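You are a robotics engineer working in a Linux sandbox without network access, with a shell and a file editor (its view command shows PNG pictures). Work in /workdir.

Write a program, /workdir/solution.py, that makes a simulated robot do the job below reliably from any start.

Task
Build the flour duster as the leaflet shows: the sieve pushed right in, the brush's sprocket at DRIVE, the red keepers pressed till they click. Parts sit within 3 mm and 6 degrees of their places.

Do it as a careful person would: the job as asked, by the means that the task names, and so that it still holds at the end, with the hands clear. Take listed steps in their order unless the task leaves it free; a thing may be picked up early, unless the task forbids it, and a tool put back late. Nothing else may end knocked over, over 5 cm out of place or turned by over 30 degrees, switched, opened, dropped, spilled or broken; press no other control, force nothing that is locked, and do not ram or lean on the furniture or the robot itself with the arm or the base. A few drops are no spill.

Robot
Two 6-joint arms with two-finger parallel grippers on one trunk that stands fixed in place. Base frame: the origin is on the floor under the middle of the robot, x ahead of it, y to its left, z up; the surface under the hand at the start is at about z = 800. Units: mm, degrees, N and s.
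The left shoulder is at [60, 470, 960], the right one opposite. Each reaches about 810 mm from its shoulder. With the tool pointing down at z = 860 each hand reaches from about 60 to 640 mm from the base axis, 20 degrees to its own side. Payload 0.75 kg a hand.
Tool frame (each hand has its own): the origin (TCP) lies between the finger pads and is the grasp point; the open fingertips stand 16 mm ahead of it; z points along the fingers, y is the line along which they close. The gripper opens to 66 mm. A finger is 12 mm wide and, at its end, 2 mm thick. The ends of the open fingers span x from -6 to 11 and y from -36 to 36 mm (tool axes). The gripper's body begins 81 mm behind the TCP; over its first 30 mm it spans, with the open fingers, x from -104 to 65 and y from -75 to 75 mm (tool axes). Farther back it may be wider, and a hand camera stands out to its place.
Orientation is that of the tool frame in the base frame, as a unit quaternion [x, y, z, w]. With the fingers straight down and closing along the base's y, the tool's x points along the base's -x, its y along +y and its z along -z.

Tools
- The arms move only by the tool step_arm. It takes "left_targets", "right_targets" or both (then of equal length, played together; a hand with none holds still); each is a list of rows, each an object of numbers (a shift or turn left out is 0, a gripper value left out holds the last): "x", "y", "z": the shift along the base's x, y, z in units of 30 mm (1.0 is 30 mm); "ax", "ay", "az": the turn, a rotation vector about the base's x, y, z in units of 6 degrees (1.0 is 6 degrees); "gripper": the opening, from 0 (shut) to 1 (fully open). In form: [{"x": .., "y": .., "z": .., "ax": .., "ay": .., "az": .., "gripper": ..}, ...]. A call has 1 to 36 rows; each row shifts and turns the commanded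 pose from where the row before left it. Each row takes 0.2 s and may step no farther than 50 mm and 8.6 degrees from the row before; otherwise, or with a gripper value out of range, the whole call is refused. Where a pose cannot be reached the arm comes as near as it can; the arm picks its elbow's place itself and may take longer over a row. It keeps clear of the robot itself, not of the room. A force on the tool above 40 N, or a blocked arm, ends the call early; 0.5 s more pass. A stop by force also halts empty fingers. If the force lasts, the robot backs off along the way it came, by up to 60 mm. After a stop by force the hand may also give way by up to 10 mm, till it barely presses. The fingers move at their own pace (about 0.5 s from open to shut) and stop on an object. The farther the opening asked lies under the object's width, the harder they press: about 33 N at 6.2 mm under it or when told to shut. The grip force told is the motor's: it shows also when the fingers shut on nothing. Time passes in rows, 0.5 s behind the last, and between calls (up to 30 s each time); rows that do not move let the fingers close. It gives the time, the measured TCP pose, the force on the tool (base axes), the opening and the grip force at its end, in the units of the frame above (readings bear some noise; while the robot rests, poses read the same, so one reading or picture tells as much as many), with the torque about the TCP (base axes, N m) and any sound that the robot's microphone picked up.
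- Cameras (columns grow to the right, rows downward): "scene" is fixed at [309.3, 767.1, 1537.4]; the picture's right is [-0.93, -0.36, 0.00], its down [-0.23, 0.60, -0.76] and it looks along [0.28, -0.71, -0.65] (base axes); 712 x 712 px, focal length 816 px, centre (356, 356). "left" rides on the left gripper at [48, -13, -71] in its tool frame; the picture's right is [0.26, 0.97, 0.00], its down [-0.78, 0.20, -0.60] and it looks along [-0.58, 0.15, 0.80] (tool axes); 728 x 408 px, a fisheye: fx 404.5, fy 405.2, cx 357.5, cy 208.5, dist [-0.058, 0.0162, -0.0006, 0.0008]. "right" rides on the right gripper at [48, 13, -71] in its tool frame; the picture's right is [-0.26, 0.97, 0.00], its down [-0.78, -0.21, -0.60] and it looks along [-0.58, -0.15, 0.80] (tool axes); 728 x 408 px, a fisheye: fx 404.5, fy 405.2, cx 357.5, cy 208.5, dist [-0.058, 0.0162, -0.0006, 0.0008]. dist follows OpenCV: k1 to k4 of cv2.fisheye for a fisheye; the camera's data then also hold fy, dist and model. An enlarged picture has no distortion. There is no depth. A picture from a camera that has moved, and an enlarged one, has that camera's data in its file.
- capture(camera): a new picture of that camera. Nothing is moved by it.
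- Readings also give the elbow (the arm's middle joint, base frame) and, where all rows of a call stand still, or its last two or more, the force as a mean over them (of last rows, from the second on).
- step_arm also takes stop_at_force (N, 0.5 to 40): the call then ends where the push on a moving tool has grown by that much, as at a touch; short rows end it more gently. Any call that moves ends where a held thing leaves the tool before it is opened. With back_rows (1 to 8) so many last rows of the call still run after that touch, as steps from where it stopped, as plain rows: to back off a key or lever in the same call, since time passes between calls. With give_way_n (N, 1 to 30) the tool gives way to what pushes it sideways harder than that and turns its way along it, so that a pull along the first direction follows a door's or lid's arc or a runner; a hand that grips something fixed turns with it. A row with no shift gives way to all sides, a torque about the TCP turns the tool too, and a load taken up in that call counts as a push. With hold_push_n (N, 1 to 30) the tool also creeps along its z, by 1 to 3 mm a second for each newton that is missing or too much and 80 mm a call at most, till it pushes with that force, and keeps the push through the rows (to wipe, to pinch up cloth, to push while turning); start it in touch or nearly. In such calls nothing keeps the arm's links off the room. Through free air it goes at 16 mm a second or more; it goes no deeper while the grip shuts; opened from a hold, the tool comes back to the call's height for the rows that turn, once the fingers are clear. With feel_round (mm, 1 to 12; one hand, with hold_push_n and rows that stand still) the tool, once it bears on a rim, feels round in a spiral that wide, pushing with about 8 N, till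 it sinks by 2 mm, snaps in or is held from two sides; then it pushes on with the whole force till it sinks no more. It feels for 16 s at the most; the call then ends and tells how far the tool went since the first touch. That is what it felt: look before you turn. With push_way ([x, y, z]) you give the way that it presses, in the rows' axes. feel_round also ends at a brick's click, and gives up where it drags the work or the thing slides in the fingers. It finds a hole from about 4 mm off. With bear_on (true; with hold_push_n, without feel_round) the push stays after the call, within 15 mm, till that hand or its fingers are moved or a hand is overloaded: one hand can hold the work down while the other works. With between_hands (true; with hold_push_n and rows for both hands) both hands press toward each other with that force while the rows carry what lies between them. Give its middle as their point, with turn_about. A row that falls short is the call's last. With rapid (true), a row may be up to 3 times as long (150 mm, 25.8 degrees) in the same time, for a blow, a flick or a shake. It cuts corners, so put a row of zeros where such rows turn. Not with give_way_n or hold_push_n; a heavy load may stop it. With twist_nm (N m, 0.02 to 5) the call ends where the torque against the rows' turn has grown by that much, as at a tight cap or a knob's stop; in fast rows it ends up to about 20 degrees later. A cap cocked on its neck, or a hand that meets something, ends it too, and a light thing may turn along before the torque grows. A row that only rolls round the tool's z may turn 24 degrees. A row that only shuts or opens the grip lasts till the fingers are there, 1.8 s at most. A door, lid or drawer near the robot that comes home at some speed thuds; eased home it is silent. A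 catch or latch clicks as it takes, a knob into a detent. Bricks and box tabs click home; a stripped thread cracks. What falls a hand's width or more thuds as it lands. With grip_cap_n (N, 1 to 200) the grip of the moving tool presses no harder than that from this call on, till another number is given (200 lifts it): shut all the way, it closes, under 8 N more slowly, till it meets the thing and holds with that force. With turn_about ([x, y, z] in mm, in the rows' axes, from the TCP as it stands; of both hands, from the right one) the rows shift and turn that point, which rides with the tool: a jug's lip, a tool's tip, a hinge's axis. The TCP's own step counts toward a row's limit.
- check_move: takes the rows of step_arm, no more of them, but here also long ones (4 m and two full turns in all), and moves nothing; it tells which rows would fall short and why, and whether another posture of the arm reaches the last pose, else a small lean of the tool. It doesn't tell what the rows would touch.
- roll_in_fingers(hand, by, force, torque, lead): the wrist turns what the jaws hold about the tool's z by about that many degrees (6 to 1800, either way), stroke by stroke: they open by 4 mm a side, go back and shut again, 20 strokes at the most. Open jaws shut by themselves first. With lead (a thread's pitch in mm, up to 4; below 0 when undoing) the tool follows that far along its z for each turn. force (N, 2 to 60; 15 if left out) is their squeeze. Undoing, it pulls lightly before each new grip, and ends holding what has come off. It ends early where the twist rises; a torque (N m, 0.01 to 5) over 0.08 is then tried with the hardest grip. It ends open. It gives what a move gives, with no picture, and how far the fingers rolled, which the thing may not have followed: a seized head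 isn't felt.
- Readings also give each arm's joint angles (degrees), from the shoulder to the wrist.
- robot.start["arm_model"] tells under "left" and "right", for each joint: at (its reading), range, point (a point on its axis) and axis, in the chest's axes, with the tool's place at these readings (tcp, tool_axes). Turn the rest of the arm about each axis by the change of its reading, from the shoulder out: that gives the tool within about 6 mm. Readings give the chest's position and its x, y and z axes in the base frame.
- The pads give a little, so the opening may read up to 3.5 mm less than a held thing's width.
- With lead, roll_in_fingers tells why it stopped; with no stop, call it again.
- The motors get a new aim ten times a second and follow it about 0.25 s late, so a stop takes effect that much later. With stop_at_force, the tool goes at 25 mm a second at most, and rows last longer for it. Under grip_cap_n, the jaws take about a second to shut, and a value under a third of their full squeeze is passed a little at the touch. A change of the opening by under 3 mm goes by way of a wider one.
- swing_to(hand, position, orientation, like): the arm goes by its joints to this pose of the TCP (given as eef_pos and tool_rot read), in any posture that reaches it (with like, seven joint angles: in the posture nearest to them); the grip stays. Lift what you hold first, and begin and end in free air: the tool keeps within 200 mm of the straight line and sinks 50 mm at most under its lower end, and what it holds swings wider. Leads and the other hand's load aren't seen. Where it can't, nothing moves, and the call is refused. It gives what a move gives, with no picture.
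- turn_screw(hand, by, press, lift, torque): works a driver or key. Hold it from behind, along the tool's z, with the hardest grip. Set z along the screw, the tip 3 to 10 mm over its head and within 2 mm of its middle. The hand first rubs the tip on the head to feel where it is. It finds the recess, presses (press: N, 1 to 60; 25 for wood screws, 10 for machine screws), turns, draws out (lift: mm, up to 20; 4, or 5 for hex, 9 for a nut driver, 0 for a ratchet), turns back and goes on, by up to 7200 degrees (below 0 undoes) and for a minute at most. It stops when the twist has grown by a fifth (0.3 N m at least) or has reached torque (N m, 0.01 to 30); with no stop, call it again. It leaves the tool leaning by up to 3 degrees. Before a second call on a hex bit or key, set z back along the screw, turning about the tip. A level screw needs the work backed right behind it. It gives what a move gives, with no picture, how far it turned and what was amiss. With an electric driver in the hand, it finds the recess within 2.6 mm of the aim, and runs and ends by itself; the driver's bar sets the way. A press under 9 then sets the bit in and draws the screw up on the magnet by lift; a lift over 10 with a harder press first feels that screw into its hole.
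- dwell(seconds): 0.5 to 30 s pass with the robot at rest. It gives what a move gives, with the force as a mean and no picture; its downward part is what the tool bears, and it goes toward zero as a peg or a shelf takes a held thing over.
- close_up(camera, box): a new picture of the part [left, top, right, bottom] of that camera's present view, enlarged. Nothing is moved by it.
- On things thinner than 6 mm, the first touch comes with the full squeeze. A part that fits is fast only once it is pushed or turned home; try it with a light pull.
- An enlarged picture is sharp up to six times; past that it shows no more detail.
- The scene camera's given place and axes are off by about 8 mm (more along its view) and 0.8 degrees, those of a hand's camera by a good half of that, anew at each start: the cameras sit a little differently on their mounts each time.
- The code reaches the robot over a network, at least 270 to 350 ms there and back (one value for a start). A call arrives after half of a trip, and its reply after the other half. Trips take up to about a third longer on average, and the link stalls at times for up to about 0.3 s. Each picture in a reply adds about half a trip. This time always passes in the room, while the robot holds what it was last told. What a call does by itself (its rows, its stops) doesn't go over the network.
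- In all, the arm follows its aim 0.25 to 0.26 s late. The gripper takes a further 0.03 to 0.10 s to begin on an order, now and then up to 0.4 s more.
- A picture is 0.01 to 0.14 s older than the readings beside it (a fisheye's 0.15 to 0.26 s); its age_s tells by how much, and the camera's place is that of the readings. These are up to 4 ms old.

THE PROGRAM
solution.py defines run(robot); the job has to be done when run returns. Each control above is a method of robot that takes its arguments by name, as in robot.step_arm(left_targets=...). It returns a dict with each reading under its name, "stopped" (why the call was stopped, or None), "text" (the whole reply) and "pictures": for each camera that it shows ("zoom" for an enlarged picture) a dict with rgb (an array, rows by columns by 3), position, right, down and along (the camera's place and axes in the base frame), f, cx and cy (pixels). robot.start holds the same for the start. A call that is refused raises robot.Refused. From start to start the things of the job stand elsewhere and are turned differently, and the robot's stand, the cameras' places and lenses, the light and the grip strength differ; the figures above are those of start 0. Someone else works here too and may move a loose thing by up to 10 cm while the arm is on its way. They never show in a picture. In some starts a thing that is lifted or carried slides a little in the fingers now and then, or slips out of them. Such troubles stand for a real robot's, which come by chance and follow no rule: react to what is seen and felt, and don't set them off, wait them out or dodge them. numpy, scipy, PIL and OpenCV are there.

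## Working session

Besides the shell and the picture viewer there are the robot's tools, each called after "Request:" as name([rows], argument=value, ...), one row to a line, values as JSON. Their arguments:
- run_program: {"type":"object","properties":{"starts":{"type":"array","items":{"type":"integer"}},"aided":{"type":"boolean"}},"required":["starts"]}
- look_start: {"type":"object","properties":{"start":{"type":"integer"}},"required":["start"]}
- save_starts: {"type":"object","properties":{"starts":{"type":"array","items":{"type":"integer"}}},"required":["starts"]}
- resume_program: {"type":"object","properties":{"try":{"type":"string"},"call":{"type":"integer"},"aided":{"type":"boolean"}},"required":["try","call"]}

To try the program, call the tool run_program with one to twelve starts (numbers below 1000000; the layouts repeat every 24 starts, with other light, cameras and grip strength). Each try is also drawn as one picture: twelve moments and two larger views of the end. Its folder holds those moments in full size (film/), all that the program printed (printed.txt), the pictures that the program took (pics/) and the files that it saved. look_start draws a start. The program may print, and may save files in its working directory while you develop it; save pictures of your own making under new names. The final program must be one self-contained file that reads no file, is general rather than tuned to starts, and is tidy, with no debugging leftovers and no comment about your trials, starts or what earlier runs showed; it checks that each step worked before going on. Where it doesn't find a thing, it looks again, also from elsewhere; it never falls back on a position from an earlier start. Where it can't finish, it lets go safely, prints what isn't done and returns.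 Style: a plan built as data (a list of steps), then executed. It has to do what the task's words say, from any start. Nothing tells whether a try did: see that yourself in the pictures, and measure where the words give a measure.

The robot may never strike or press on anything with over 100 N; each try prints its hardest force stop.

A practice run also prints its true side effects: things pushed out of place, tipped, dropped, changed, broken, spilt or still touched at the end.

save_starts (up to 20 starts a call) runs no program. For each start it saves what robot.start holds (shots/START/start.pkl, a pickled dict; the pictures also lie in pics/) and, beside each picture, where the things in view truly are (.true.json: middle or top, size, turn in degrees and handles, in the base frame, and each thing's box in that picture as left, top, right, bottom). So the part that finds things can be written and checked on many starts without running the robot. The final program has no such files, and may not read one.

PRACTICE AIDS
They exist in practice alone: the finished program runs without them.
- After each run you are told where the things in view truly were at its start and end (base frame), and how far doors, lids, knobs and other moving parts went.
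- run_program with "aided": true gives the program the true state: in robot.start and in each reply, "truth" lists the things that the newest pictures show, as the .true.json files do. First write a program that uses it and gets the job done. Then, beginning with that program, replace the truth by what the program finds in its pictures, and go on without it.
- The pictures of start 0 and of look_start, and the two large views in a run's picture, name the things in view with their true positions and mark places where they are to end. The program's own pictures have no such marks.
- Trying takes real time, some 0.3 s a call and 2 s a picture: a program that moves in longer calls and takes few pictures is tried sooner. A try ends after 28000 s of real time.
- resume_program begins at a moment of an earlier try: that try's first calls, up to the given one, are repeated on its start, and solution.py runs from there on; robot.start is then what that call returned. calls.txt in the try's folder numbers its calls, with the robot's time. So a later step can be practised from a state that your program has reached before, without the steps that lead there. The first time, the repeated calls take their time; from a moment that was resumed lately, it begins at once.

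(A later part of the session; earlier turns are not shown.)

View /tmp/m.png

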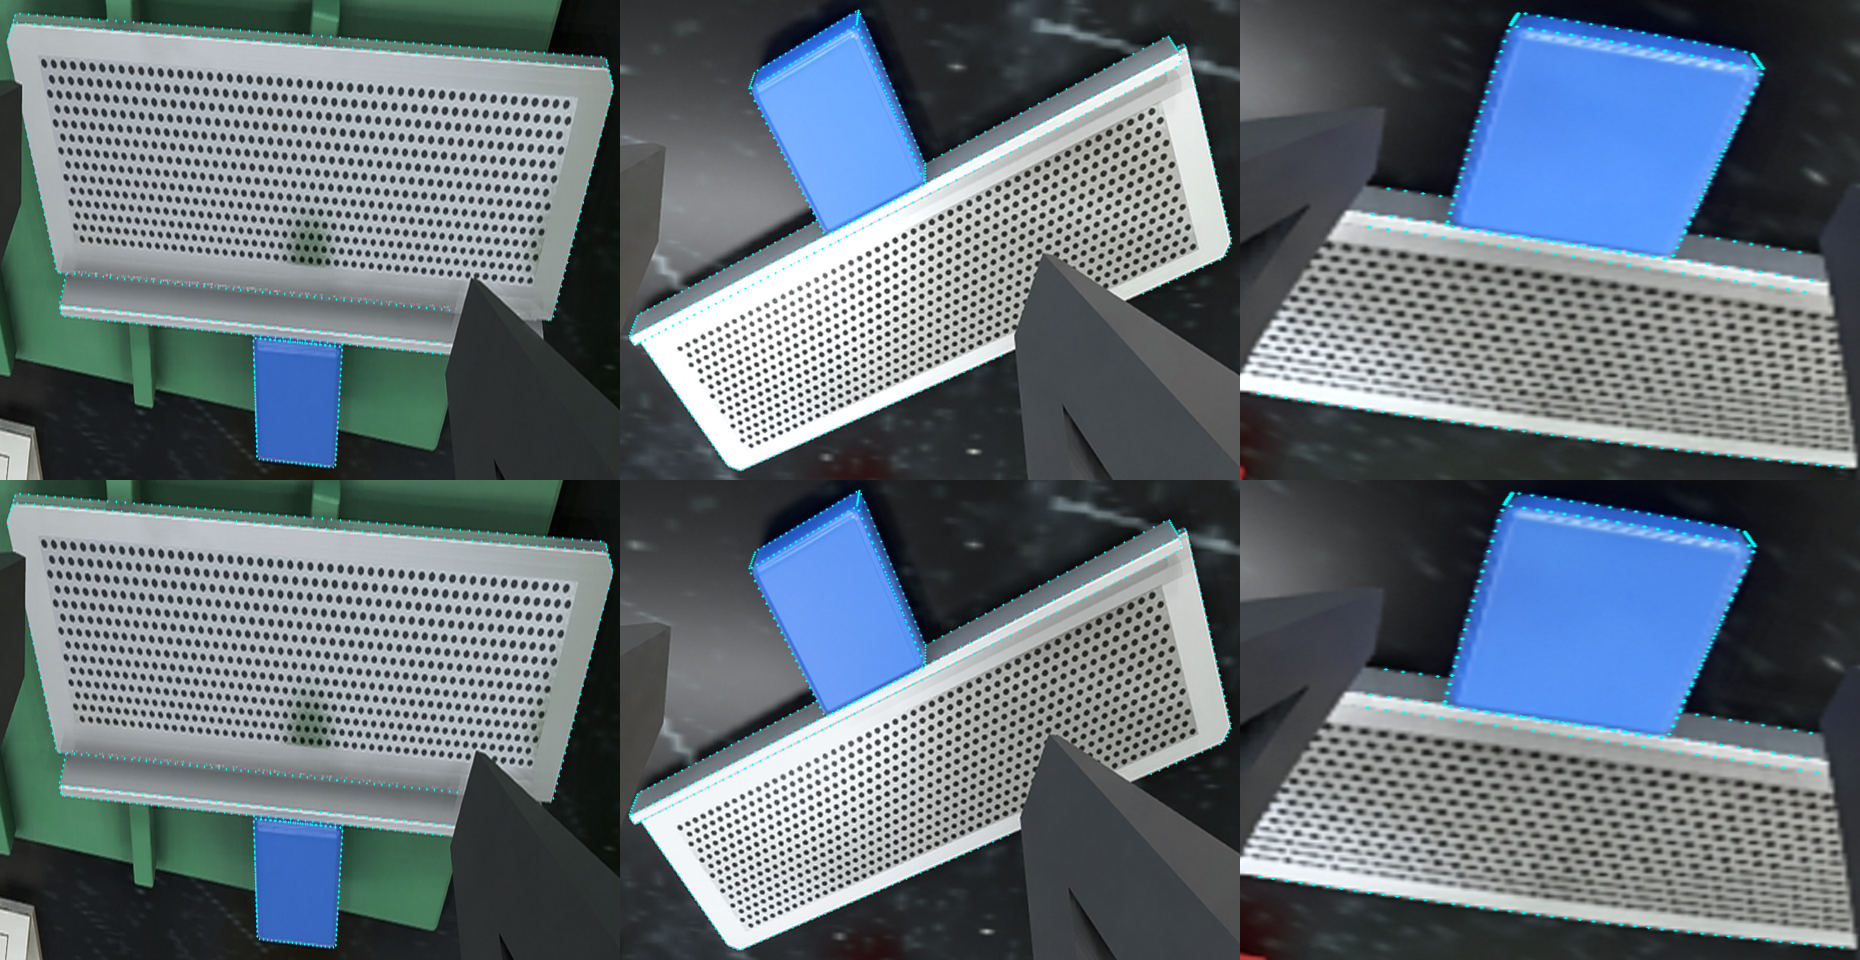

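```bash
cd /workdir; ls; wc -l src/*.py dev/*.py; cat solution.py; cat src/a_geometry.py src/b_models.py
```

```text
dev
mont.py
ov.py
pics
runs
shots
solution.py
src
start0
v
   208 src/a_geometry.py
   116 src/b_models.py
   313 src/c_vision.py
   201 src/d_arm.py
   288 src/e_world.py
   388 src/f_skills.py
    45 src/g_main.py
   109 dev/base.py
   122 dev/cad.py
    25 dev/data.py
     4 dev/ed.py
    15 dev/fp.py
   123 dev/hooks.py
    18 dev/mj.py
    13 dev/mv.py
    42 dev/nu.py
     7 dev/off.py
    14 dev/parts.py
    25 dev/shapes.py
     9 dev/t1.py
    11 dev/t10.py
    25 dev/t11.py
    19 dev/t12.py
     9 dev/t13.py
    13 dev/t14.py
    12 dev/t15.py
    19 dev/t16.py
    15 dev/t17.py
     7 dev/t18.py
    18 dev/t19.py
    26 dev/t2.py
    41 dev/t20.py
    31 dev/t21.py
     8 dev/t22.py
    14 dev/t23.py
    19 dev/t24.py
    14 dev/t25.py
    13 dev/t26.py
    20 dev/t27.py
    21 dev/t28.py
    21 dev/t29.py
    12 dev/t3.py
    14 dev/t4.py
     9 dev/t5.py
     4 dev/t6.py
    21 dev/t7.py
    14 dev/t8.py
     9 dev/t9.py
    21 dev/util.py
     8 dev/x1.py
    20 dev/x2.py
  2593 total
import sys
sys.path.insert(0,'/workdir/dev')
import hooks
def run(robot): hooks.main(robot,resume=('014_start13',5),begin=__import__('x1').begin)
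import collections
import itertools

import cv2
import numpy as np
from scipy.optimize import least_squares
from scipy.spatial import ConvexHull
from scipy.spatial.transform import Rotation

# ---------------------------------------------------------------- geometry

X, Y, Z = np.eye(3)
TABLE = 800.0


def rot(vector):
    return cv2.Rodrigues(np.radians(np.asarray(vector, float)))[0]


def rotvec(matrix):
    return Rotation.from_matrix(matrix[:3, :3]).as_rotvec(degrees=True)


def pose(rotation=None, place=(0, 0, 0)):
    T = np.eye(4)
    if rotation is not None:
        T[:3, :3] = rotation
    T[:3, 3] = place
    return T


def shift(x=0.0, y=0.0, z=0.0):
    return pose(None, (x, y, z))


def turn(axis, angle):
    return pose(rot(axis * angle))


def flat(x, y, z, yaw):
    return pose(rot(Z * yaw), (x, y, z))


def levelled(T):
    return flat(T[0, 3], T[1, 3], TABLE, heading(T[:, 0]))


def inverse(T):
    return pose(T[:3, :3].T, -T[:3, :3].T @ T[:3, 3])


def apply(T, points):
    return np.asarray(points, float) @ T[:3, :3].T + T[:3, 3]


def nudge(T, step):
    """T moved by a shift and a rotation vector given in its own axes."""
    return T @ pose(rot(step[3:]), step[:3])


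def gap(A, B):
    """Distance (mm) and angle (degrees) between two poses."""
    return norm(A[:3, 3] - B[:3, 3]), norm(rotvec(A[:3, :3].T @ B[:3, :3]))


def blend(A, B, t):
    return pose(A[:3, :3] @ rot(t * rotvec(A[:3, :3].T @ B[:3, :3])), (1 - t) * A[:3, 3] + t * B[:3, 3])


def norm(vector):
    return float(np.linalg.norm(vector))


def unit(vectors):
    vectors = np.asarray(vectors, float)
    return vectors / (np.linalg.norm(vectors, axis=-1, keepdims=True) + 1e-12)


def angle_between(a, b):
    return float(np.degrees(np.arccos(np.clip(unit(a) @ unit(b), -1, 1))))


def heading(vector):
    return float(np.degrees(np.arctan2(vector[1], vector[0])))


def first(entry):
    return entry[0]


def wrap(angle):
    return (angle + 180) % 360 - 180


# ---------------------------------------------------------------- solids


def box(x0, x1, y0, y1, z0, z1):
    return np.array(list(itertools.product((x0, x1), (y0, y1), (z0, z1))), float)


def bevelled(bevel, *limits):
    corners = box(*limits)
    inward = np.sign(corners.mean(0) - corners) * bevel
    return np.vstack([corners + inward * (1 - axis) for axis in np.eye(3)])


def prism(axis, start, end, outline):
    """A convex outline in the other two axes, drawn out along one axis."""
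    return np.array([np.insert(np.array(p, float), axis, at) for at in (start, end) for p in outline])


def rod(x0, x1, radius, sides=20):
    angles = np.arange(sides) * 2 * np.pi / sides
    return prism(0, x0, x1, radius * np.stack([np.cos(angles), np.sin(angles)], 1))


def mirrored(pieces, *axes):
    for axis in axes:
        pieces = pieces + [p * (1 - 2 * axis) for p in pieces]
    return pieces


class Solid:
    """A union of convex pieces, with points sampled along its edges."""

    def __init__(self, pieces, colours=None, step=2.0):
        self.pieces = pieces
        self.colours = colours if isinstance(colours, list) else [colours] * len(pieces)
        self.corners = np.vstack(pieces)
        self.low, self.high = self.corners.min(0), self.corners.max(0)
        self.middle = (self.low + self.high) / 2
        self.radius = np.linalg.norm(self.corners - self.middle, axis=1).max()
        faces, samples, first = [], [], 0
        for index, piece in enumerate(pieces):
            planes = ConvexHull(piece).equations
            planes = planes[np.unique(planes.round(4) + 0.0, axis=0, return_index=True)[1]]
            faces.append(planes)
            on = np.abs(piece @ planes[:, :3].T + planes[:, 3]) < 1e-4
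            for i, j in itertools.combinations(range(len(piece)), 2):
                shared = np.flatnonzero(on[i] & on[j])
                if len(shared) > 1:
                    count = norm(piece[i] - piece[j]) / step
                    count = int(min(count, 8 + count / 2) + (0.618 * (i + j)) % 1)
                    samples += [(first + i, first + j, index, (k + 0.5) / count, *planes[shared[:2], :3].ravel())
                                for k in range(count)]
            first += len(piece)
        most = max(map(len, faces))
        self.planes = np.array([np.vstack([f] + [f[:1]] * (most - len(f))) for f in faces])
        samples = np.array(samples)
        a, b = self.corners[samples[:, 0].astype(int)], self.corners[samples[:, 1].astype(int)]
        points, along = a + (b - a) * samples[:, 3:4], unit(b - a)
        side = unit(np.cross(along, (0.31, 0.53, 0.79)))
        filled = np.mean([self.depth(points + 0.1 * (side * np.cos(w) + np.cross(along, side) * np.sin(w))) > -1e-6
                          for w in np.arange(36) * np.pi / 18], 0)
        self.sharp = (samples[:, 4:7] * samples[:, 7:10]).sum(1) < 0.9
        self.samples, self.points, self.along = samples, points, along
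        self.only(lambda _: np.where(self.sharp, np.abs(filled - 0.5) > 0.04, True) & (filled < 0.9))
        self.skin = np.vstack([self.corners, self.points[::max(1, int(2.5 / step))]])

    def only(self, test):
        """Keeps the edge points that pass the test."""
        keep = test(self.points)
        self.samples, self.points, self.along, self.sharp = (
            values[keep] for values in (self.samples, self.points, self.along, self.sharp))
        self.normals = self.samples[:, 4:].reshape(-1, 2, 3)
        self.owner = self.samples[:, 2].astype(int)
        return self

    def depth(self, points):
        """How deep points lie in the solid; below zero outside."""
        return -(np.tensordot(points, self.planes[..., :3], (1, 2)) + self.planes[..., 3]).max(2).min(1)

    def hides(self, points, eye, grown=-0.05):
        start = np.tensordot(points, self.planes[..., :3], (1, 2)) + self.planes[..., 3] - grown
        rate = self.planes[..., :3] @ eye + self.planes[..., 3] - grown - start
        at = -start / np.where(np.abs(rate) < 1e-9, 1e-9, rate)
        enter, leave = np.where(rate < 0, at, 0).max(2), np.where(rate >= 0, at, 1).min(2)
        return (np.maximum(enter, 0) < np.minimum(leave, 1)).any(1)

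    def edges_seen(self, eye, most, among=True):
        """The numbers of so many edge points, at the most, that are seen from a place."""
        facing = np.einsum('nfj,nj->nf', self.normals, eye - self.points) > 0
        seen = thinned(np.flatnonzero(np.where(self.sharp, facing.any(1), facing[:, 0] != facing[:, 1]) & among), most)
        return seen[~self.hides(self.points[seen], eye)]


def thinned(values, most):
    return values[np.linspace(0, len(values) - 1, min(most, len(values))).astype(int)]


def clearance(these, those, enough=20.0):
    """The least gap between two lists of (solid, pose), as far as it is under enough."""
    least = enough
    for one, other in itertools.product(these, those):
        if norm(apply(one[1], one[0].middle) - apply(other[1], other[0].middle)) < one[0].radius + other[0].radius + least:
            for (solid, T), (skin, S) in ((one, other), (other, one)):
                points = apply(inverse(T) @ S, skin.skin)
                points = points[((points > solid.low - least) & (points < solid.high + least)).all(1)]
                if len(points):
                    least = min(least, -solid.depth(points).max())
                if least < 0:
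                    return least
    return least


def corners_of(solids):
    return np.vstack([apply(T, solid.corners) for solid, T in solids])
from a_geometry import *
# ---------------------------------------------------------------- the hand and the parts

Grip = collections.namedtuple('Grip', 'pose width opening cost')
PAD, TIP = np.array([2.2, 0, 11]), np.array([2.2, 0, 16])
WIDE = 66.0

WEDGE = np.vstack([box(-2.83, 7.2, 0, 1.53, 16, 16), box(-20.1, 16.06, 4.99, 22.94, -30, -30)])[::2]
KNUCKLE = np.vstack([WEDGE[4:], box(-31, 25, 6, 26, -76, -53)])
FINGERS = [Solid([WEDGE * (1, side, 1), KNUCKLE * (1, side, 1)], step=3) for side in (1, -1)]
PALM = Solid([box(-104, 65, -75, 75, -200, -81), box(-35, 35, -75, 75, -81, -76), box(32, 60, -32, 32, -81, -68)], step=12)
FINGER_EDGES = Solid(mirrored([WEDGE + (0, WIDE / 2, 0)], Y), step=1).only(lambda points: points[:, 2] > -24)
BOARD = Solid([box(-131, 131, -131, 131, 0, 8)], step=8)
BOARD_WITH_RESTS = Solid([box(-131, 131, -131, 131, 0, 36)], step=8)


def hand_at(T, opening):
    return [(FINGERS[0], T @ shift(y=opening / 2)), (FINGERS[1], T @ shift(y=-opening / 2)), (PALM, T)]


def grips(places, closing, width, tilts, cost=0.0, down=-Z, spare=16):
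    """Tool poses in a part's frame: the pads at a place, tilted about the line along which they close."""
    found = []
    for place, y, tilt in itertools.product(places, (closing, -closing), tilts):
        z = rot(closing * tilt) @ down
        R = np.array([np.cross(y, z), y, z]).T
        found.append(Grip(pose(R, place - R @ PAD), width, min(width + spare, WIDE), cost))
    return found


def turns(rests, step, upto=360):
    return [rot(Z * yaw) @ R for R in rests for yaw in np.arange(0, upto, step)]


class Part:
    """A kind of part: its shape and look, how it can lie and how it can be gripped."""

    def __init__(self, pieces, colours, area, rotations, grips, step=2.0, twins=(), lookalikes=(), rests=(), round_=False):
        self.solid = Solid(pieces, colours, step)
        self.colour = next((c for c in self.solid.colours if c), None)
        self.coloured = {colour: [p for p, c in zip(pieces, self.solid.colours) if c == colour]
                         for colour in self.solid.colours if colour}
        self.area, self.rotations, self.grips, self.round = area, rotations, grips, round_
        self.twins = [np.eye(4), *twins]
        self.lookalikes = [pose(R, self.solid.middle - R @ self.solid.middle) for R in lookalikes]
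        self.rests = [np.eye(3), *rests]

    def tidy(self, T):
        """The same pose without the roll that a round part does not show."""
        if not self.round:
            return T
        side = unit(np.cross(Z, T[:3, 0]))
        return pose(np.array([T[:3, 0], side, np.cross(T[:3, 0], side)]).T, T[:3, 3])


def slider(top):
    """The flanges and core that bearings and keepers share, chamfered at the foot."""
    flange = prism(1, -16, 16, [(7.6, 0), (5.7, 0), (4.4, 1.3), (4.4, top), (7.6, top)])
    core = prism(0, -4.4, 4.4, [(side * y, z) for side in (1, -1) for y, z in ((10.3, 0), (11.6, 1.3), (11.6, top))])
    return mirrored([flange], X) + [core]


UPRIGHT, HALF_TURN = np.eye(3), turn(Z, 180)
LYING = [rot(Y * 90), rot(X * 90)]
ANY_WAY = (turns([UPRIGHT, rot(X * 180)] + [rot(axis * 20) for axis in (X, -X, Y, -Y)], 15, 180) + turns(LYING, 15))
ALL_ROUND = np.arange(-180, 180, 7.5)
ASLANT = [tilt for tilt in ALL_ROUND if 29 < abs(tilt) % 180 < 151]
FROM_ABOVE = np.arange(-52.5, 53, 7.5)

TROUGH = Part(
    mirrored([box(90, 98, 12, 31, 42.3, 88)], X, Y)
    + mirrored([box(88, 120, -60, 60, 5, 10), box(90, 98, -31, 31, 10, 42.3), box(85, 90, -28, 28, 27.4, 29.8),
                box(85, 90, -28, 28, 33.2, 34.8), prism(2, 24.7, 36.2, [(90, -31), (98, -31), (98, -52), (94, -52)])], X)
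    + [box(-90, 90, 28, 31, 22.7, 88), box(-90, 90, -31, -28, 37, 88),
       prism(0, -90, 90, [(-28, 27), (-28, 29.8), (-37, 29.8), (-52.5, 26.3), (-52, 23.5)])],
    None, 0, turns([UPRIGHT], 6),
    grips([(x, 0, 79) for x in (-40, 0, 40)], Y, 62, FROM_ABOVE)
    + grips([(x, y, 79) for x in (-35, 0, 35) for y in (-29.5, 29.5)], Y, 3, FROM_ABOVE, 2, spare=20)
    + grips([(x, y, 79) for x in (-66, 66) for y in (-29.5, 29.5)], Y, 3, FROM_ABOVE, 3, spare=20)
    + grips([(x, y, 79) for x in (-94, 94) for y in (-20, 20)], X, 8, FROM_ABOVE, 4),
    lookalikes=[rot(Z * 180)])

SIEVE = Part(
    [prism(2, 0.5, 3.6, [(side * x, y) for side in (1, -1) for x, y in ((89, -8), (89, 47.5), (86, 51.3))]),
     box(-85.8, 85.8, -11, -8, 0.5, 12), box(-16, 16, -52, -11, 0.5, 14)],
    [None, None, 'blue'], 1600, turns([UPRIGHT], 7.5),
    grips([(0, y, 9) for y in (-38, -28)], X, 32, FROM_ABOVE)
    + grips([(x, -9.5, 12) for x in (-72, -45, 45, 72)], Y, 3, FROM_ABOVE, 8, spare=14))

BEARING = Part(
    slider(10) + mirrored([box(4.4, 7.6, 6.46, 16, 10, 18.2)], X, Y)
    + mirrored([prism(0, -4.4, 4.4, [(4.33, 10), (11.6, 10), (11.6, 18.2), (6.33, 18.2), (4.33, 15.5)])], Y),
    'white', 550, ANY_WAY,
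    grips([(0, 0, 7.5)], X, 15.2, ALL_ROUND) + grips([(0, 0, 9.3)], X, 15.2, ALL_ROUND, 1)
    + grips([(0, 0, 9.3)], Y, 32, ASLANT, 2),
    1.0, [HALF_TURN], [rot(X * 180), rot(Y * 180)], LYING)

KEEPER = Part(
    slider(27), 'red', 900, ANY_WAY,
    grips([(0, 0, 22.5)], X, 15.2, FROM_ABOVE) + grips([(0, 0, 13.5)], X, 15.2, ALL_ROUND, 1)
    + grips([(0, 0, 13.5)], Y, 32, ASLANT, 2),
    1.0, [HALF_TURN], [rot(X * 180), rot(X * 90), rot(X * -90)], LYING)

BRUSH = Part(
    [rod(-70, 70, 20.6), rod(-84.1, 84.1, 7), rod(-106.8, 116.2, 4), rod(107.5, 111, 17)],
    ['tan', None, None, 'gold'], 5700, turns([UPRIGHT], 7.5),
    [grip for roll in (0, -20, 20, -40, 40)
     for grip in grips([(0, 0, 0)], rot(X * roll) @ Y, 41.2, FROM_ABOVE, abs(roll) / 10, rot(X * roll) @ -Z, 20)],
    lookalikes=[rot(Z * 180)], round_=True)

LID = Part(
    [box(-99, 99, -32, 32, 8, 11), box(-88, 88, -26, 26, 0, 8), bevelled(1.5, -27, 27, -6.8, 6.8, 10, 32)],
    'blue', 10000, turns([UPRIGHT], 7.5, 180),
    grips([(0, 0, 22)], Y, 13.6, FROM_ABOVE, spare=20) + grips([(x, 0, 22) for x in (-16, 16)], Y, 13.6, FROM_ABOVE, 2)
    + grips([(0, 0, 22)], X, 54, FROM_ABOVE, 2),
    twins=[HALF_TURN])
```

```bash
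cd /workdir; cat src/c_vision.py
```

```text
from b_models import *
# ---------------------------------------------------------------- pictures and model fitting


def ramp(value, low, high):
    return np.clip((value - low) / (high - low), 0, 1)


class Picture:
    """A picture with its lens, its camera's pose and what stands in front of it."""

    def __init__(self, data, camera):
        self.rgb, self.camera = np.asarray(data['rgb']), camera
        self.focal = np.array([data['f'], data.get('fy', data['f'])], float)
        self.centre = np.array([data['cx'], data['cy']], float)
        self.fisheye = data['dist'] if data.get('model') == 'fisheye' else None
        self.size = np.array(self.rgb.shape[1::-1])
        self.tone = cv2.GaussianBlur(np.sqrt(self.rgb.astype(np.float32) + 10) * 16, (0, 0), 0.8)
        self.covered = np.zeros(self.rgb.shape[:2], np.uint8)
        self.masks, self.hiders = {}, []

    def bent(self, angle):
        return angle * np.polyval([*self.fisheye[::-1], 1], angle * angle)

    def pixels(self, points):
        """Where points given in the camera's axes appear."""
        if self.fisheye is None:
            scale = 1 / np.maximum(points[..., 2:], 1e-3)
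        else:
            aside = np.linalg.norm(points[..., :2], axis=-1, keepdims=True) + 1e-9
            scale = self.bent(np.arctan2(aside, points[..., 2:])) / aside
        return self.centre + self.focal * points[..., :2] * scale

    def project(self, points):
        return self.pixels(apply(inverse(self.camera), points))

    def rays(self, pixels):
        """The directions of pixels in the base frame."""
        flat_on = (np.asarray(pixels, float) - self.centre) / self.focal
        if self.fisheye is not None:
            aside = np.linalg.norm(flat_on, axis=-1, keepdims=True) + 1e-9
            angles = np.linspace(0, 1.5, 150)
            flat_on = flat_on / aside * np.tan(np.interp(aside, self.bent(angles), angles))
        return unit(np.concatenate([flat_on, np.ones_like(flat_on[..., :1])], -1)) @ self.camera[:3, :3].T

    def on_plane(self, pixels, height):
        rays, eye = self.rays(pixels), self.camera[:3, 3]
        return eye + rays * (height - eye[2]) / np.minimum(rays[..., 2:], -1e-3)

    def shows(self, pixels, border=3):
        inside = ((pixels > border) & (pixels < self.size - border)).all(-1)
        at = np.clip(pixels, 0, self.size - 1).astype(int)
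        return inside & (self.covered[at[..., 1], at[..., 0]] == 0)

    def scale(self, place):
        """Pixels to the millimetre at a place."""
        return self.focal[0] / max(apply(inverse(self.camera), place)[2] if self.fisheye is None
                                   else norm(place - self.camera[:3, 3]), 20)

    def paint(self, canvas, pieces, T, shrink=1.0, origin=0):
        seen = inverse(self.camera) @ T
        for piece in pieces:
            points = apply(seen, piece)
            if points[:, 2].min() > 1:
                outline = np.clip((self.pixels(points) * shrink - origin - 0.5) * 8, -1e5, 1e5).astype(np.int32)
                cv2.fillConvexPoly(canvas, cv2.convexHull(outline), 1, shift=3)
        return canvas

    def cover(self, pieces, T, border=4):
        """Marks the part of the picture that these pieces hide."""
        area = self.paint(np.zeros_like(self.covered), pieces, T)
        self.covered |= cv2.dilate(area, np.ones((2 * border + 1,) * 2, np.uint8))

    def mask(self, colour):
        """How much each pixel looks like the colour, from 0 to 1."""
        if colour not in self.masks:
            r, g, b = cv2.split(cv2.GaussianBlur(self.rgb.astype(np.float32), (0, 0), 0.8) + 12)
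            low, high = np.minimum(np.minimum(r, g), b), np.maximum(np.maximum(r, g), b)
            self.masks[colour] = {
                'red': lambda: ramp(r / np.maximum(g, b), 1.3, 1.7) * ramp(r, 60, 85),
                'blue': lambda: ramp(b / r, 1.35, 1.7) * ramp(b / g, 1.15, 1.35) * ramp(b, 45, 70),
                'tan': lambda: np.maximum(ramp(np.minimum(r, g), 250, 260), ramp(r / b, 1.15, 1.3) * ramp(r / g, 0.88, 0.96)
                                          * ramp(g / b, 1.05, 1.15) * ramp(r, 60, 90)),
                'gold': lambda: ramp(r / b, 1.6, 2.1) * ramp(g / b, 1.3, 1.6) * ramp(r / g, 0.95, 1.05),
                'green': lambda: ramp(g / r, 1.25, 1.5) * ramp(g / b, 1.03, 1.15) * ramp(b / r, 0.85, 1.0) * ramp(g, 45, 65),
                'white': lambda: ramp(low / high, 0.62, 0.78) * ramp(low, 75, 125),
            }[colour]().astype(np.float32)
        return self.masks[colour]


def sample(image, pixels):
    at = (pixels - 0.5).astype(np.float32)
    return cv2.remap(image, at[..., 0], at[..., 1], cv2.INTER_LINEAR, borderMode=cv2.BORDER_REPLICATE)


def outline(solid, picture, T, most):
    """The solid's edge points that the picture shows: their numbers, pixels and normals."""
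    eye, seen = picture.camera[:3, 3], inverse(picture.camera) @ T
    points = apply(seen, solid.points)
    within = (points[:, 2] > 10) & picture.shows(picture.pixels(points))
    index = thinned(solid.edges_seen(apply(inverse(T), eye), 2 * most, within), most)
    for other, place in picture.hiders:
        index = index[~other.hides(apply(inverse(place) @ T, solid.points[index]), apply(inverse(place), eye), 0.3)]
    pixels = picture.pixels(apply(seen, solid.points[index]))
    along = unit(picture.pixels(apply(seen, solid.points[index] + 0.1 * solid.along[index])) - pixels)
    return index, pixels, along[:, ::-1] * (-1, 1)


def edges_near(solid, picture, index, pixels, normals, reach, keep=5):
    """For each edge point, the offsets and strengths of the picture's edges along its normal."""
    steps = np.arange(-int(reach) - 2, int(reach) + 3)
    line = pixels[:, None] + normals[:, None] * steps[:, None]
    along = normals[:, None, ::-1] * (-1, 1)
    tones = np.array([sample(picture.tone, line + aside * along) for aside in (-3, -1, 1, 3)])
    slopes = (tones[:, :, 2:] - tones[:, :, :-2]) / 3.5
    mean = slopes.mean(0)
    slope = np.sqrt(np.einsum('nsc,nsc->ns', mean, mean))
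    uneven = np.sqrt(np.einsum('ansc,ansc->ns', slopes - mean, slopes - mean) / 4)
    before, here, after = slope[:, :-2], slope[:, 1:-1], slope[:, 2:]
    strength = np.where((here > before) & (here >= after), np.maximum(here - uneven[:, 1:-1] - 0.4, 0), 0)
    strength = strength / (strength + np.float32(3)) * picture.shows(line[:, 2:-2], 0)
    for colour in set(solid.colours) - {None}:
        rows = np.array([c == colour for c in solid.colours])[solid.owner[index]]
        if rows.any():
            like = sample(picture.mask(colour), line[rows])
            strength[rows] *= 0.1 + 0.9 * np.maximum(like[:, :-4], like[:, 4:])
    offset = steps[2:-2] + 0.5 * (before - after) / np.minimum(before - 2 * here + after, -1e-6)
    best = np.argsort(-strength, 1)[:, :keep]
    return np.take_along_axis(np.clip(offset, -reach - 1, reach + 1), best, 1), np.take_along_axis(strength, best, 1)


def fit(solid, picture, T, doubt, about, tries=24, seed=0):
    """Lays the solid's edges on the picture's. T is right within doubt: three shifts along the axes
    of about and three turns round them. Gives the pose and how well the edges match."""
    doubt, chance, moved = np.array(doubt, float), np.random.default_rng(seed), np.zeros(6)
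    held = inverse(about) @ T
    for share in (1, 0.5, 0.2, 0, 0):
        index, pixels, normals = outline(solid, picture, T, 300 if share else 600)
        if len(index) < 15:
            return T, 0.0
        J = np.stack([((picture.project(apply(nudge(about, moved + step) @ held, solid.points[index])) - pixels) * normals).sum(1)
                      for step in np.eye(6) * 0.01], 1) * 100
        fine = max(0.7, 0.22 * picture.scale(apply(T, solid.middle)))
        spread = share * np.sqrt(np.mean((J * doubt) ** 2) * 6)
        offset, strength = edges_near(solid, picture, index, pixels, normals, min(2 * spread + 4 * fine, 70))
        steps = chance.normal(size=(tries if share else 1, 6)) * doubt * share * 0.8
        steps[0] = 0
        for width in np.geomspace(max(spread / 3, 1.5 * fine), max(spread / 12, fine), 9 if share else 4):
            miss = (offset - (steps @ J.T)[..., None]).astype(np.float32) / np.float32(width)
            match = strength * np.exp(-0.5 * np.minimum(miss * miss, 60))
            belief = match / (match.sum(2, keepdims=True) + 0.15) * (40 / len(index) / width ** 2)
            normal = (J.T * belief.sum(2)[:, None]) @ J + np.diag(doubt ** -2.0)
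            pull = (belief * offset).sum(2) @ J - moved / doubt ** 2
            steps = np.linalg.solve(normal, pull[..., None])[..., 0]
        scores = match.max(2).mean(1) - 0.002 * (((steps + moved) / doubt) ** 2).sum(1)
        moved = moved + steps[scores.argmax()]
        T = nudge(about, moved) @ held
    return T, float(scores.max())


def best_of(fits):
    return max(fits, key=lambda found: found[1])


def close_fit(solid, picture, T, doubt, about):
    return best_of(fit(solid, picture, T, doubt, about, 36, seed) for seed in range(3))


def free_fit(solid, picture, T, doubt, rounds=4):
    """Fits again from the best pose so far till the match grows no better. doubt: mm across
    and along the view, degrees round the axes across it and round the view."""
    score = -1.0
    for seed in range(rounds):
        middle = apply(T, solid.middle)
        ray = unit(middle - picture.camera[:3, 3])
        across = unit(np.cross(picture.camera[:3, 1], ray))
        about = pose(np.array([across, np.cross(ray, across), ray]).T, middle)
        other, match = fit(solid, picture, T, np.array(doubt)[[0, 0, 1, 2, 2, 3]], about, 36 if seed else 24, seed)
        gain = match - score
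        if gain > 0:
            T, score = other, match
        if gain < 0.01:
            break
    return T, score


def search(part, picture, place, span, rotations):
    """Slides the part, in each of these rotations, over the picture within span of a place.
    Gives (score, pose) for each rotation, best first."""
    solid, eye = part.solid, picture.camera[:3, 3]
    shrink = min(1.0, 30 / solid.radius / picture.scale(place))
    slide = int(span * picture.scale(place) * shrink) + 1
    half = 48 + slide
    origin = picture.project(place) * shrink - half

    def window(image, border):
        blurred = cv2.GaussianBlur(image, (0, 0), 0.45 / shrink)
        return cv2.warpAffine(blurred, np.c_[np.eye(2) * shrink, shrink / 2 - 0.5 - origin], (2 * half,) * 2,
                              borderMode=border)

    free = window((picture.covered == 0).astype(np.float32), cv2.BORDER_CONSTANT)
    tone = window(picture.tone, cv2.BORDER_REPLICATE)
    dx, dy = cv2.Sobel(tone, -1, 1, 0) / 8, cv2.Sobel(tone, -1, 0, 1) / 8
    slopes = np.array([np.linalg.norm(dx * np.cos(a) + dy * np.sin(a), axis=2) for a in np.arange(8) * np.pi / 8])
    maps = [cv2.GaussianBlur(np.maximum(s - 0.8 * t, 0) / (s + 8) * free, (0, 0), 0.8)
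            for s, t in zip(slopes, np.roll(slopes, 4, 0))]
    maps = np.lib.stride_tricks.sliding_window_view(np.array(maps, np.float32), (2 * slide + 1,) * 2, (1, 2))
    if part.colour:
        colour = (window(picture.mask(part.colour), cv2.BORDER_REPLICATE) - 0.5) * free
    found = []
    for R in rotations:
        T = pose(R, place - R @ solid.middle)
        index = solid.edges_seen(apply(inverse(T), eye), 150)
        points = apply(T, solid.points[index])
        pixels = picture.project(points)
        along = picture.project(points + solid.along[index] @ R.T) - pixels
        way = np.round(np.arctan2(along[:, 1], along[:, 0]) / np.pi * 8 + 4).astype(int) % 8
        at = np.clip(pixels * shrink - origin - slide, 0, 95).astype(int)
        scores = maps[way, at[:, 1], at[:, 0]].mean(0)
        if part.colour:
            area = picture.paint(np.zeros((96, 96), np.uint8), part.coloured[part.colour], T, shrink, origin + slide)
            ring = cv2.dilate(area, np.ones((7, 7), np.uint8)) - area
            kernel = (area / max(area.sum(), 1) - ring / max(ring.sum(), 1)).astype(np.float32)
            scores = scores + 0.6 * cv2.matchTemplate(colour, kernel, cv2.TM_CCORR)
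        row, column = np.unravel_index(scores.argmax(), scores.shape)
        middle = picture.on_plane(picture.project(place) + (np.array([column, row]) - slide) / shrink, place[2])
        found.append((float(scores.max()), pose(R, middle - R @ solid.middle)))
    return sorted(found, key=lambda f: -f[0])


def colour_match(part, picture, T, name):
    """One of the part's colours within its outline less that just outside, from -1 to 1."""
    shrink = min(1.0, 60 / part.solid.radius / picture.scale(T[:3, 3]))
    size = tuple((picture.size * shrink).astype(int))
    area = picture.paint(np.zeros(size[::-1], np.uint8), part.coloured[name], T, shrink)
    ring = cv2.dilate(area, np.ones((9, 9), np.uint8)) - area
    free = cv2.resize(picture.covered, size, interpolation=cv2.INTER_NEAREST) == 0
    colour = cv2.resize(picture.mask(name), size, interpolation=cv2.INTER_AREA)
    inside, outside = colour[(area > 0) & free], colour[(ring > 0) & free]
    return float(inside.mean() - outside.mean()) if len(inside) > 0.2 * area.sum() and len(outside) else 0.0


def rating(part, picture, T, edges):
    """How well the picture bears out a pose; a part that is really there gets about 1.5 to 2."""
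    if part.colour is None:
        return edges / 0.29
    return edges / 0.6 + sum(colour_match(part, picture, T, name) * (1.05 if name == part.colour else 0.5)
                             for name in part.coloured)


def track(part, picture, T, doubt, rounds=3):
    """The rating and pose of a part that is known to be near T."""
    T, edges = free_fit(part.solid, picture, T, doubt, rounds)
    return rating(part, picture, T, edges), T


def recognise(part, picture, place, span):
    """The rating and pose of a part that lies within span of a place, whichever way round."""
    small = part.solid.radius < 50
    rough, fine = ((1.5, 8, 7, 7), (1, 4, 4, 4)) if small else ((4, 14, 4, 4), (2, 6, 2, 2))
    guesses = search(part, picture, place, span, part.rotations)[:6 if small else 3]
    best = max((track(part, picture, T, rough, 1) for _, T in guesses), key=first)
    best = track(part, picture, best[1], fine)
    for _ in range(2):
        rivals = [track(part, picture, best[1] @ other, fine, 2) for other in part.lookalikes]
        best, last = max([best] + rivals, key=lambda found: found[0] + 0.06 * found[1][2, 2]), best
        if best is last:
            break
    return best


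def blobs(part, picture):
    """Places on the table where the picture shows about as much of the part's colour as the part has."""
    mask = picture.mask(part.colour) * (picture.covered == 0)
    if part.colour == 'white':
        grey = cv2.GaussianBlur(picture.rgb.min(2), (0, 0), 0.8)
        mask = mask * (cv2.morphologyEx(grey, cv2.MORPH_TOPHAT, np.ones((41, 41), np.uint8)) > 45)
    mask = cv2.morphologyEx((mask > 0.4).astype(np.uint8), cv2.MORPH_CLOSE, np.ones((3, 3), np.uint8))
    _, _, stats, middles = cv2.connectedComponentsWithStats(mask)
    found = []
    for area, middle in zip(stats[1:, cv2.CC_STAT_AREA], middles[1:]):
        place = picture.on_plane(middle + 0.5, TABLE + 20)
        odd = abs(np.log(area / picture.scale(place) ** 2 / part.area))
        if odd < 1.3 and 200 < place[0] < 830 and abs(place[1]) < 620:
            found.append((odd, place))
    return [place for _, place in sorted(found, key=first)]


def boards_in(picture):
    """The poses of the green boards."""
    mask = cv2.morphologyEx((picture.mask('green') > 0.5).astype(np.uint8), cv2.MORPH_OPEN, np.ones((3, 3), np.uint8))
    points = picture.on_plane(np.argwhere(mask)[:, ::-1] + 0.5, TABLE + 5)[:, :2]
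    points = points[(points[:, 0] > 350) & (points[:, 0] < 900) & (np.abs(points[:, 1]) < 600)]
    found = []
    while len(points) > 2000:
        best = (0,)
        for yaw in np.arange(0, 90, 1.5):
            R = rot(Z * yaw)[:2, :2]
            turned = points @ R
            origin = turned.min(0) - 140
            cells = ((turned - origin) / 3).astype(int)
            counts = np.zeros(cells.max(0) + 48, np.float32)
            np.add.at(counts, tuple(cells.T), 1)
            inside = sum(cv2.boxFilter(counts, -1, (side, side), normalize=False) for side in (83, 87, 91))
            at = np.unravel_index(inside.argmax(), inside.shape)
            best = max(best, (inside[at], yaw, *(R @ (origin + 3 * np.array(at) + 1.5))))
        T = flat(best[2], best[3], TABLE, best[1])
        taken = np.abs((points - T[:2, 3]) @ T[:2, :2]).max(1) < 150
        if taken.sum() / picture.scale(T[:3, 3]) ** 2 < 10000:
            break
        found.append(T)
        points = points[~taken]
    return found
```

```bash
cd /workdir; cat src/d_arm.py
```

```text
from c_vision import *
# ---------------------------------------------------------------- cameras and arms

UPPER, FORE, WRIST = np.array([59.55, 0, 300]), 300.0, 199.7
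LOWEST, HIGHEST = np.array([-150, -95, 33, -110, 14, -168]), np.array([150, 66, 160, 110, 121, 168])
PLAY = np.array([0.14, 0.7, 0.36, 0.13, 0.17, 0.13])
SIDESTEP = np.array([0.5, 0, 0, -0.6, 0, 0.6])
HAND_CORNERS = np.vstack([FINGERS[0].corners + (0, 8, 0), FINGERS[1].corners - (0, 8, 0), PALM.corners])


class Setback(Exception):
    """Something went otherwise than planned."""


def aimed(azimuth, tilt, roll=0.0):
    """The rotation of a tool that points down, tilted towards an azimuth."""
    return rot(Z * azimuth) @ rot(Y * (180 - tilt)) @ rot(Z * roll)


def camera_pose(data):
    axes = np.array([data['right'], data['down'], data['along']]).T
    return pose(Rotation.from_matrix(axes).as_matrix(), data['position'])


class Camera:
    """A camera on its carrier. fix is how far it sits from where it is said to be."""

    def __init__(self, robot, name):
        self.robot, self.name, self.fix = robot, name, np.eye(4)
        data = robot.start['pictures'][name]
        self.lens = Picture(data, inverse(self.reading) @ camera_pose(data))

    @property
    def eye(self):
        return apply(self.carrier @ self.fix, self.lens.camera[:3, 3])

    def develop(self, data):
        return Picture(data, self.carrier @ self.fix @ inverse(self.reading) @ camera_pose(data))

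    def whole(self):
        return self.develop(self.robot.capture(camera=self.name)['pictures'][self.name])

    def zoom(self, points):
        """A picture that shows these points as large as it can."""
        size = self.lens.size
        pixels = np.clip(self.lens.project(apply(inverse(self.carrier @ self.fix), points)), 0, size)
        half = np.minimum(max(np.ptp(pixels, axis=0).max() / 2, 60), size / 2)
        if half[0] > 260:
            return self.whole()
        middle = np.clip((pixels.min(0) + pixels.max(0)) / 2, half, size - half)
        frame = [int(v) for v in (*(middle - half), *(middle + half))]
        return self.develop(self.robot.close_up(camera=self.name, box=frame)['pictures']['zoom'])


class SceneCamera(Camera):
    def __init__(self, robot):
        self.carrier = self.reading = camera_pose(robot.start['pictures']['scene'])
        self.joints = None
        super().__init__(robot, 'scene')


class Arm(Camera):
    """An arm with its hand and camera. offsets is how far its joints stand from their readings,
    play how far their aims lead them against friction, and push how much farther to press."""

    def __init__(self, robot, name, sign):
        self.name, self.sign = name, sign
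        self.shoulder = np.array(robot.start['chest position']) + (60, 470 * sign, 0)
        self.offsets, self.play, self.push = np.zeros((3, 6))
        self.clicked = False
        self.load, self.hold, self.home = None, None, pose(aimed(0, 0), (170, 200 * sign, 1050))
        self.read(robot.start)
        super().__init__(robot, name)

    def read(self, reply):
        self.reading = pose(Rotation.from_quat(reply[self.name + '_tool_rot']).as_matrix(), reply[self.name + '_eef_pos'])
        self.joints = self.backward(self.reading)
        self.width = reply[self.name + '_width']
        self.reply = reply

    @property
    def tcp(self):
        return self.forward(self.joints + self.offsets)

    carrier = tcp

    def solids(self, T=None, opening=None):
        """The hand and what it holds, with the tool at T."""
        T = self.tcp if T is None else T
        load = [(self.load.part.solid, T @ self.hold)] if self.load else []
        return hand_at(T, self.width if opening is None else opening) + load

    def forward(self, q):
        upper = rot(Z * q[0]) @ rot(Y * q[1])
        fore = upper @ rot(Y * q[2])
        R = fore @ rot(Z * q[3]) @ rot(Y * q[4]) @ rot(Z * q[5])
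        return pose(R, self.shoulder + upper @ UPPER + fore[:, 2] * FORE + R[:, 2] * WRIST)

    def backward(self, T):
        """The joint angles for poses; one that is out of reach is drawn in till the elbow is a little bent."""
        x, y, z = T[..., :3, 0], T[..., :3, 1], T[..., :3, 2]
        wrist = T[..., :3, 3] - z * WRIST - self.shoulder
        upper, crook, height = norm(UPPER), np.arctan2(UPPER[0], UPPER[2]), wrist[..., 2]
        farthest = upper ** 2 + FORE ** 2 + 2 * upper * FORE * np.cos(np.radians(15))
        out = np.minimum(np.hypot(wrist[..., 0], wrist[..., 1]), np.sqrt(np.maximum(farthest - height ** 2, 1)))
        bend = np.arccos(np.clip((out ** 2 + height ** 2 - upper ** 2 - FORE ** 2) / (2 * upper * FORE), -1, 1))
        swing = np.arctan2(wrist[..., 1], wrist[..., 0])
        pitch = np.arctan2(out, height) - np.arctan2(FORE * np.sin(bend), upper + FORE * np.cos(bend)) + bend
        c, s, cp, sp = np.cos(swing), np.sin(swing), np.cos(pitch), np.sin(pitch)

        def in_forearm(v):
            ahead = v[..., 0] * c + v[..., 1] * s
            return ahead * cp - v[..., 2] * sp, v[..., 1] * c - v[..., 0] * s, ahead * sp + v[..., 2] * cp

        zx, zy, zz = in_forearm(z)
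        return np.degrees(np.stack([swing, pitch - bend - crook, bend + crook, np.arctan2(zy, zx), np.arccos(np.clip(zz, -1, 1)),
                                    np.arctan2(in_forearm(y)[2], -in_forearm(x)[2])], -1))

    def strain(self, T):
        """How awkward tool poses are; infinite beyond a joint's range or with the hand in the table."""
        q = self.backward(T) - self.offsets
        tilt = np.degrees(np.arccos(np.clip(-T[..., 2, 2], -1, 1)))
        cost = ((np.maximum(75 - q[..., 2], 0) / 22) ** 2 + (np.maximum(q[..., 2] - 135, 0) / 15) ** 2 + (q[..., 3] / 60) ** 2
                + (np.maximum(np.abs(q[..., 4] - 68) - 38, 0) / 10) ** 2 + (q[..., 5] / 130) ** 2 + (tilt / 45) ** 2)
        above = (T[..., 2, :3] @ HAND_CORNERS.T).min(-1) + T[..., 2, 3] > TABLE + 0.5
        return np.where(((q > LOWEST) & (q < HIGHEST)).all(-1) & above, cost, np.inf)

    def send(self, rows, **options):
        for start in range(0, len(rows), 36):
            self.read(self.robot.step_arm(**{self.name + '_targets': rows[start:start + 36]}, **options))
            self.clicked |= 'click' in self.reply['text']
            if self.reply['stopped']:
                self.play, self.push = np.zeros((2, 6))
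                raise Setback('the %s arm was stopped: %s' % (self.name, self.reply['stopped']))

    def follow(self, path, opening=None, pressing=False):
        """Goes through tool poses, a row each, with the aim led ahead of each moving joint by its play.
        While it is pressing, what each move falls short by is added to the push."""
        course = np.vstack([self.joints, self.backward(np.array(path)) - self.offsets])
        aim, play, rows = self.forward(self.joints + self.play + self.push), np.zeros(6), []
        self.push = self.push * pressing
        for before, target in zip(course, course[1:]):
            play = np.clip(play + 8 * (target - before), -PLAY, PLAY)
            last, aim = aim, self.forward(target + play + self.push)
            step = np.r_[(aim[:3, 3] - last[:3, 3]) / 30, rotvec(aim @ inverse(last)) / 6]
            count = int(max(norm(step[:3]) / 1.6, norm(step[3:]) / 1.4)) + 1
            rows += [dict(zip(('x', 'y', 'z', 'ax', 'ay', 'az'), map(float, step / count))) for _ in range(count)]
        if opening is not None and abs(opening - self.width) > 3:
            rows[0]['gripper'] = opening / WIDE
        self.send(rows + [{'x': 0.0}])
        lead = play + course[-1] - self.joints
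        self.play = np.clip(lead, -PLAY, PLAY)
        if pressing:
            self.push += lead - self.play
        else:
            driven = (course[-1] - course[-3:][0]) * np.sign(play) > 0.4
            self.play += 0.7 * driven * (play - self.play)

    def go(self, *poses, pace=12.0, **options):
        """Goes straight from pose to pose, pace millimetres a row."""
        self.follow(straight([self.tcp, *poses], pace), **options)

    def miss(self, T):
        """What the fingertips have yet to go to reach T."""
        return apply(T, TIP) - apply(self.tcp, TIP)

    def reach(self, T, near, tries=3):
        """Corrects till the fingertips are near T; along the fingers twice as much will do."""
        for _ in range(tries):
            if norm(self.miss(T) @ T[:3, :3] * (1, 1, 0.5)) > near or gap(self.tcp, T)[1] > 1.5:
                self.go(T)

    def home_in(self, T, way):
        """Comes in to T again and again from one side, so that friction acts alike and each miss is taken out."""
        side = self.forward(self.backward(shift(*-9 * way) @ T) + SIDESTEP)
        for near in (0.45, 0.5, 0.6, 0.7, 0.9, 1.2):
            self.follow(straight([self.tcp, side], 12) + [side, blend(side, T, 0.5), T])
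            if norm(np.cross(self.miss(T), way)) < near and abs(self.miss(T) @ way) < 3:
                return

    def feel_in(self, way):
        """Feels round with what is held till it sinks in."""
        self.relax()
        self.send([{'x': 0.0}] * 2, hold_push_n=8, feel_round=4, push_way=list(map(float, way)))
        self.play = np.zeros(6)

    def relax(self):
        """Takes back what the aim leads by."""
        self.follow([self.tcp])

    def jaws(self, opening):
        self.send([{'gripper': min(opening / WIDE, 1.0)}])


def straight(poses, pace):
    path = []
    for A, B in zip(poses, poses[1:]):
        distance, angle = gap(A, B)
        count = int(max(distance, 5 * angle) / pace) + 1
        path += [blend(A, B, (k + 1) / count) for k in range(count)]
    return path
```

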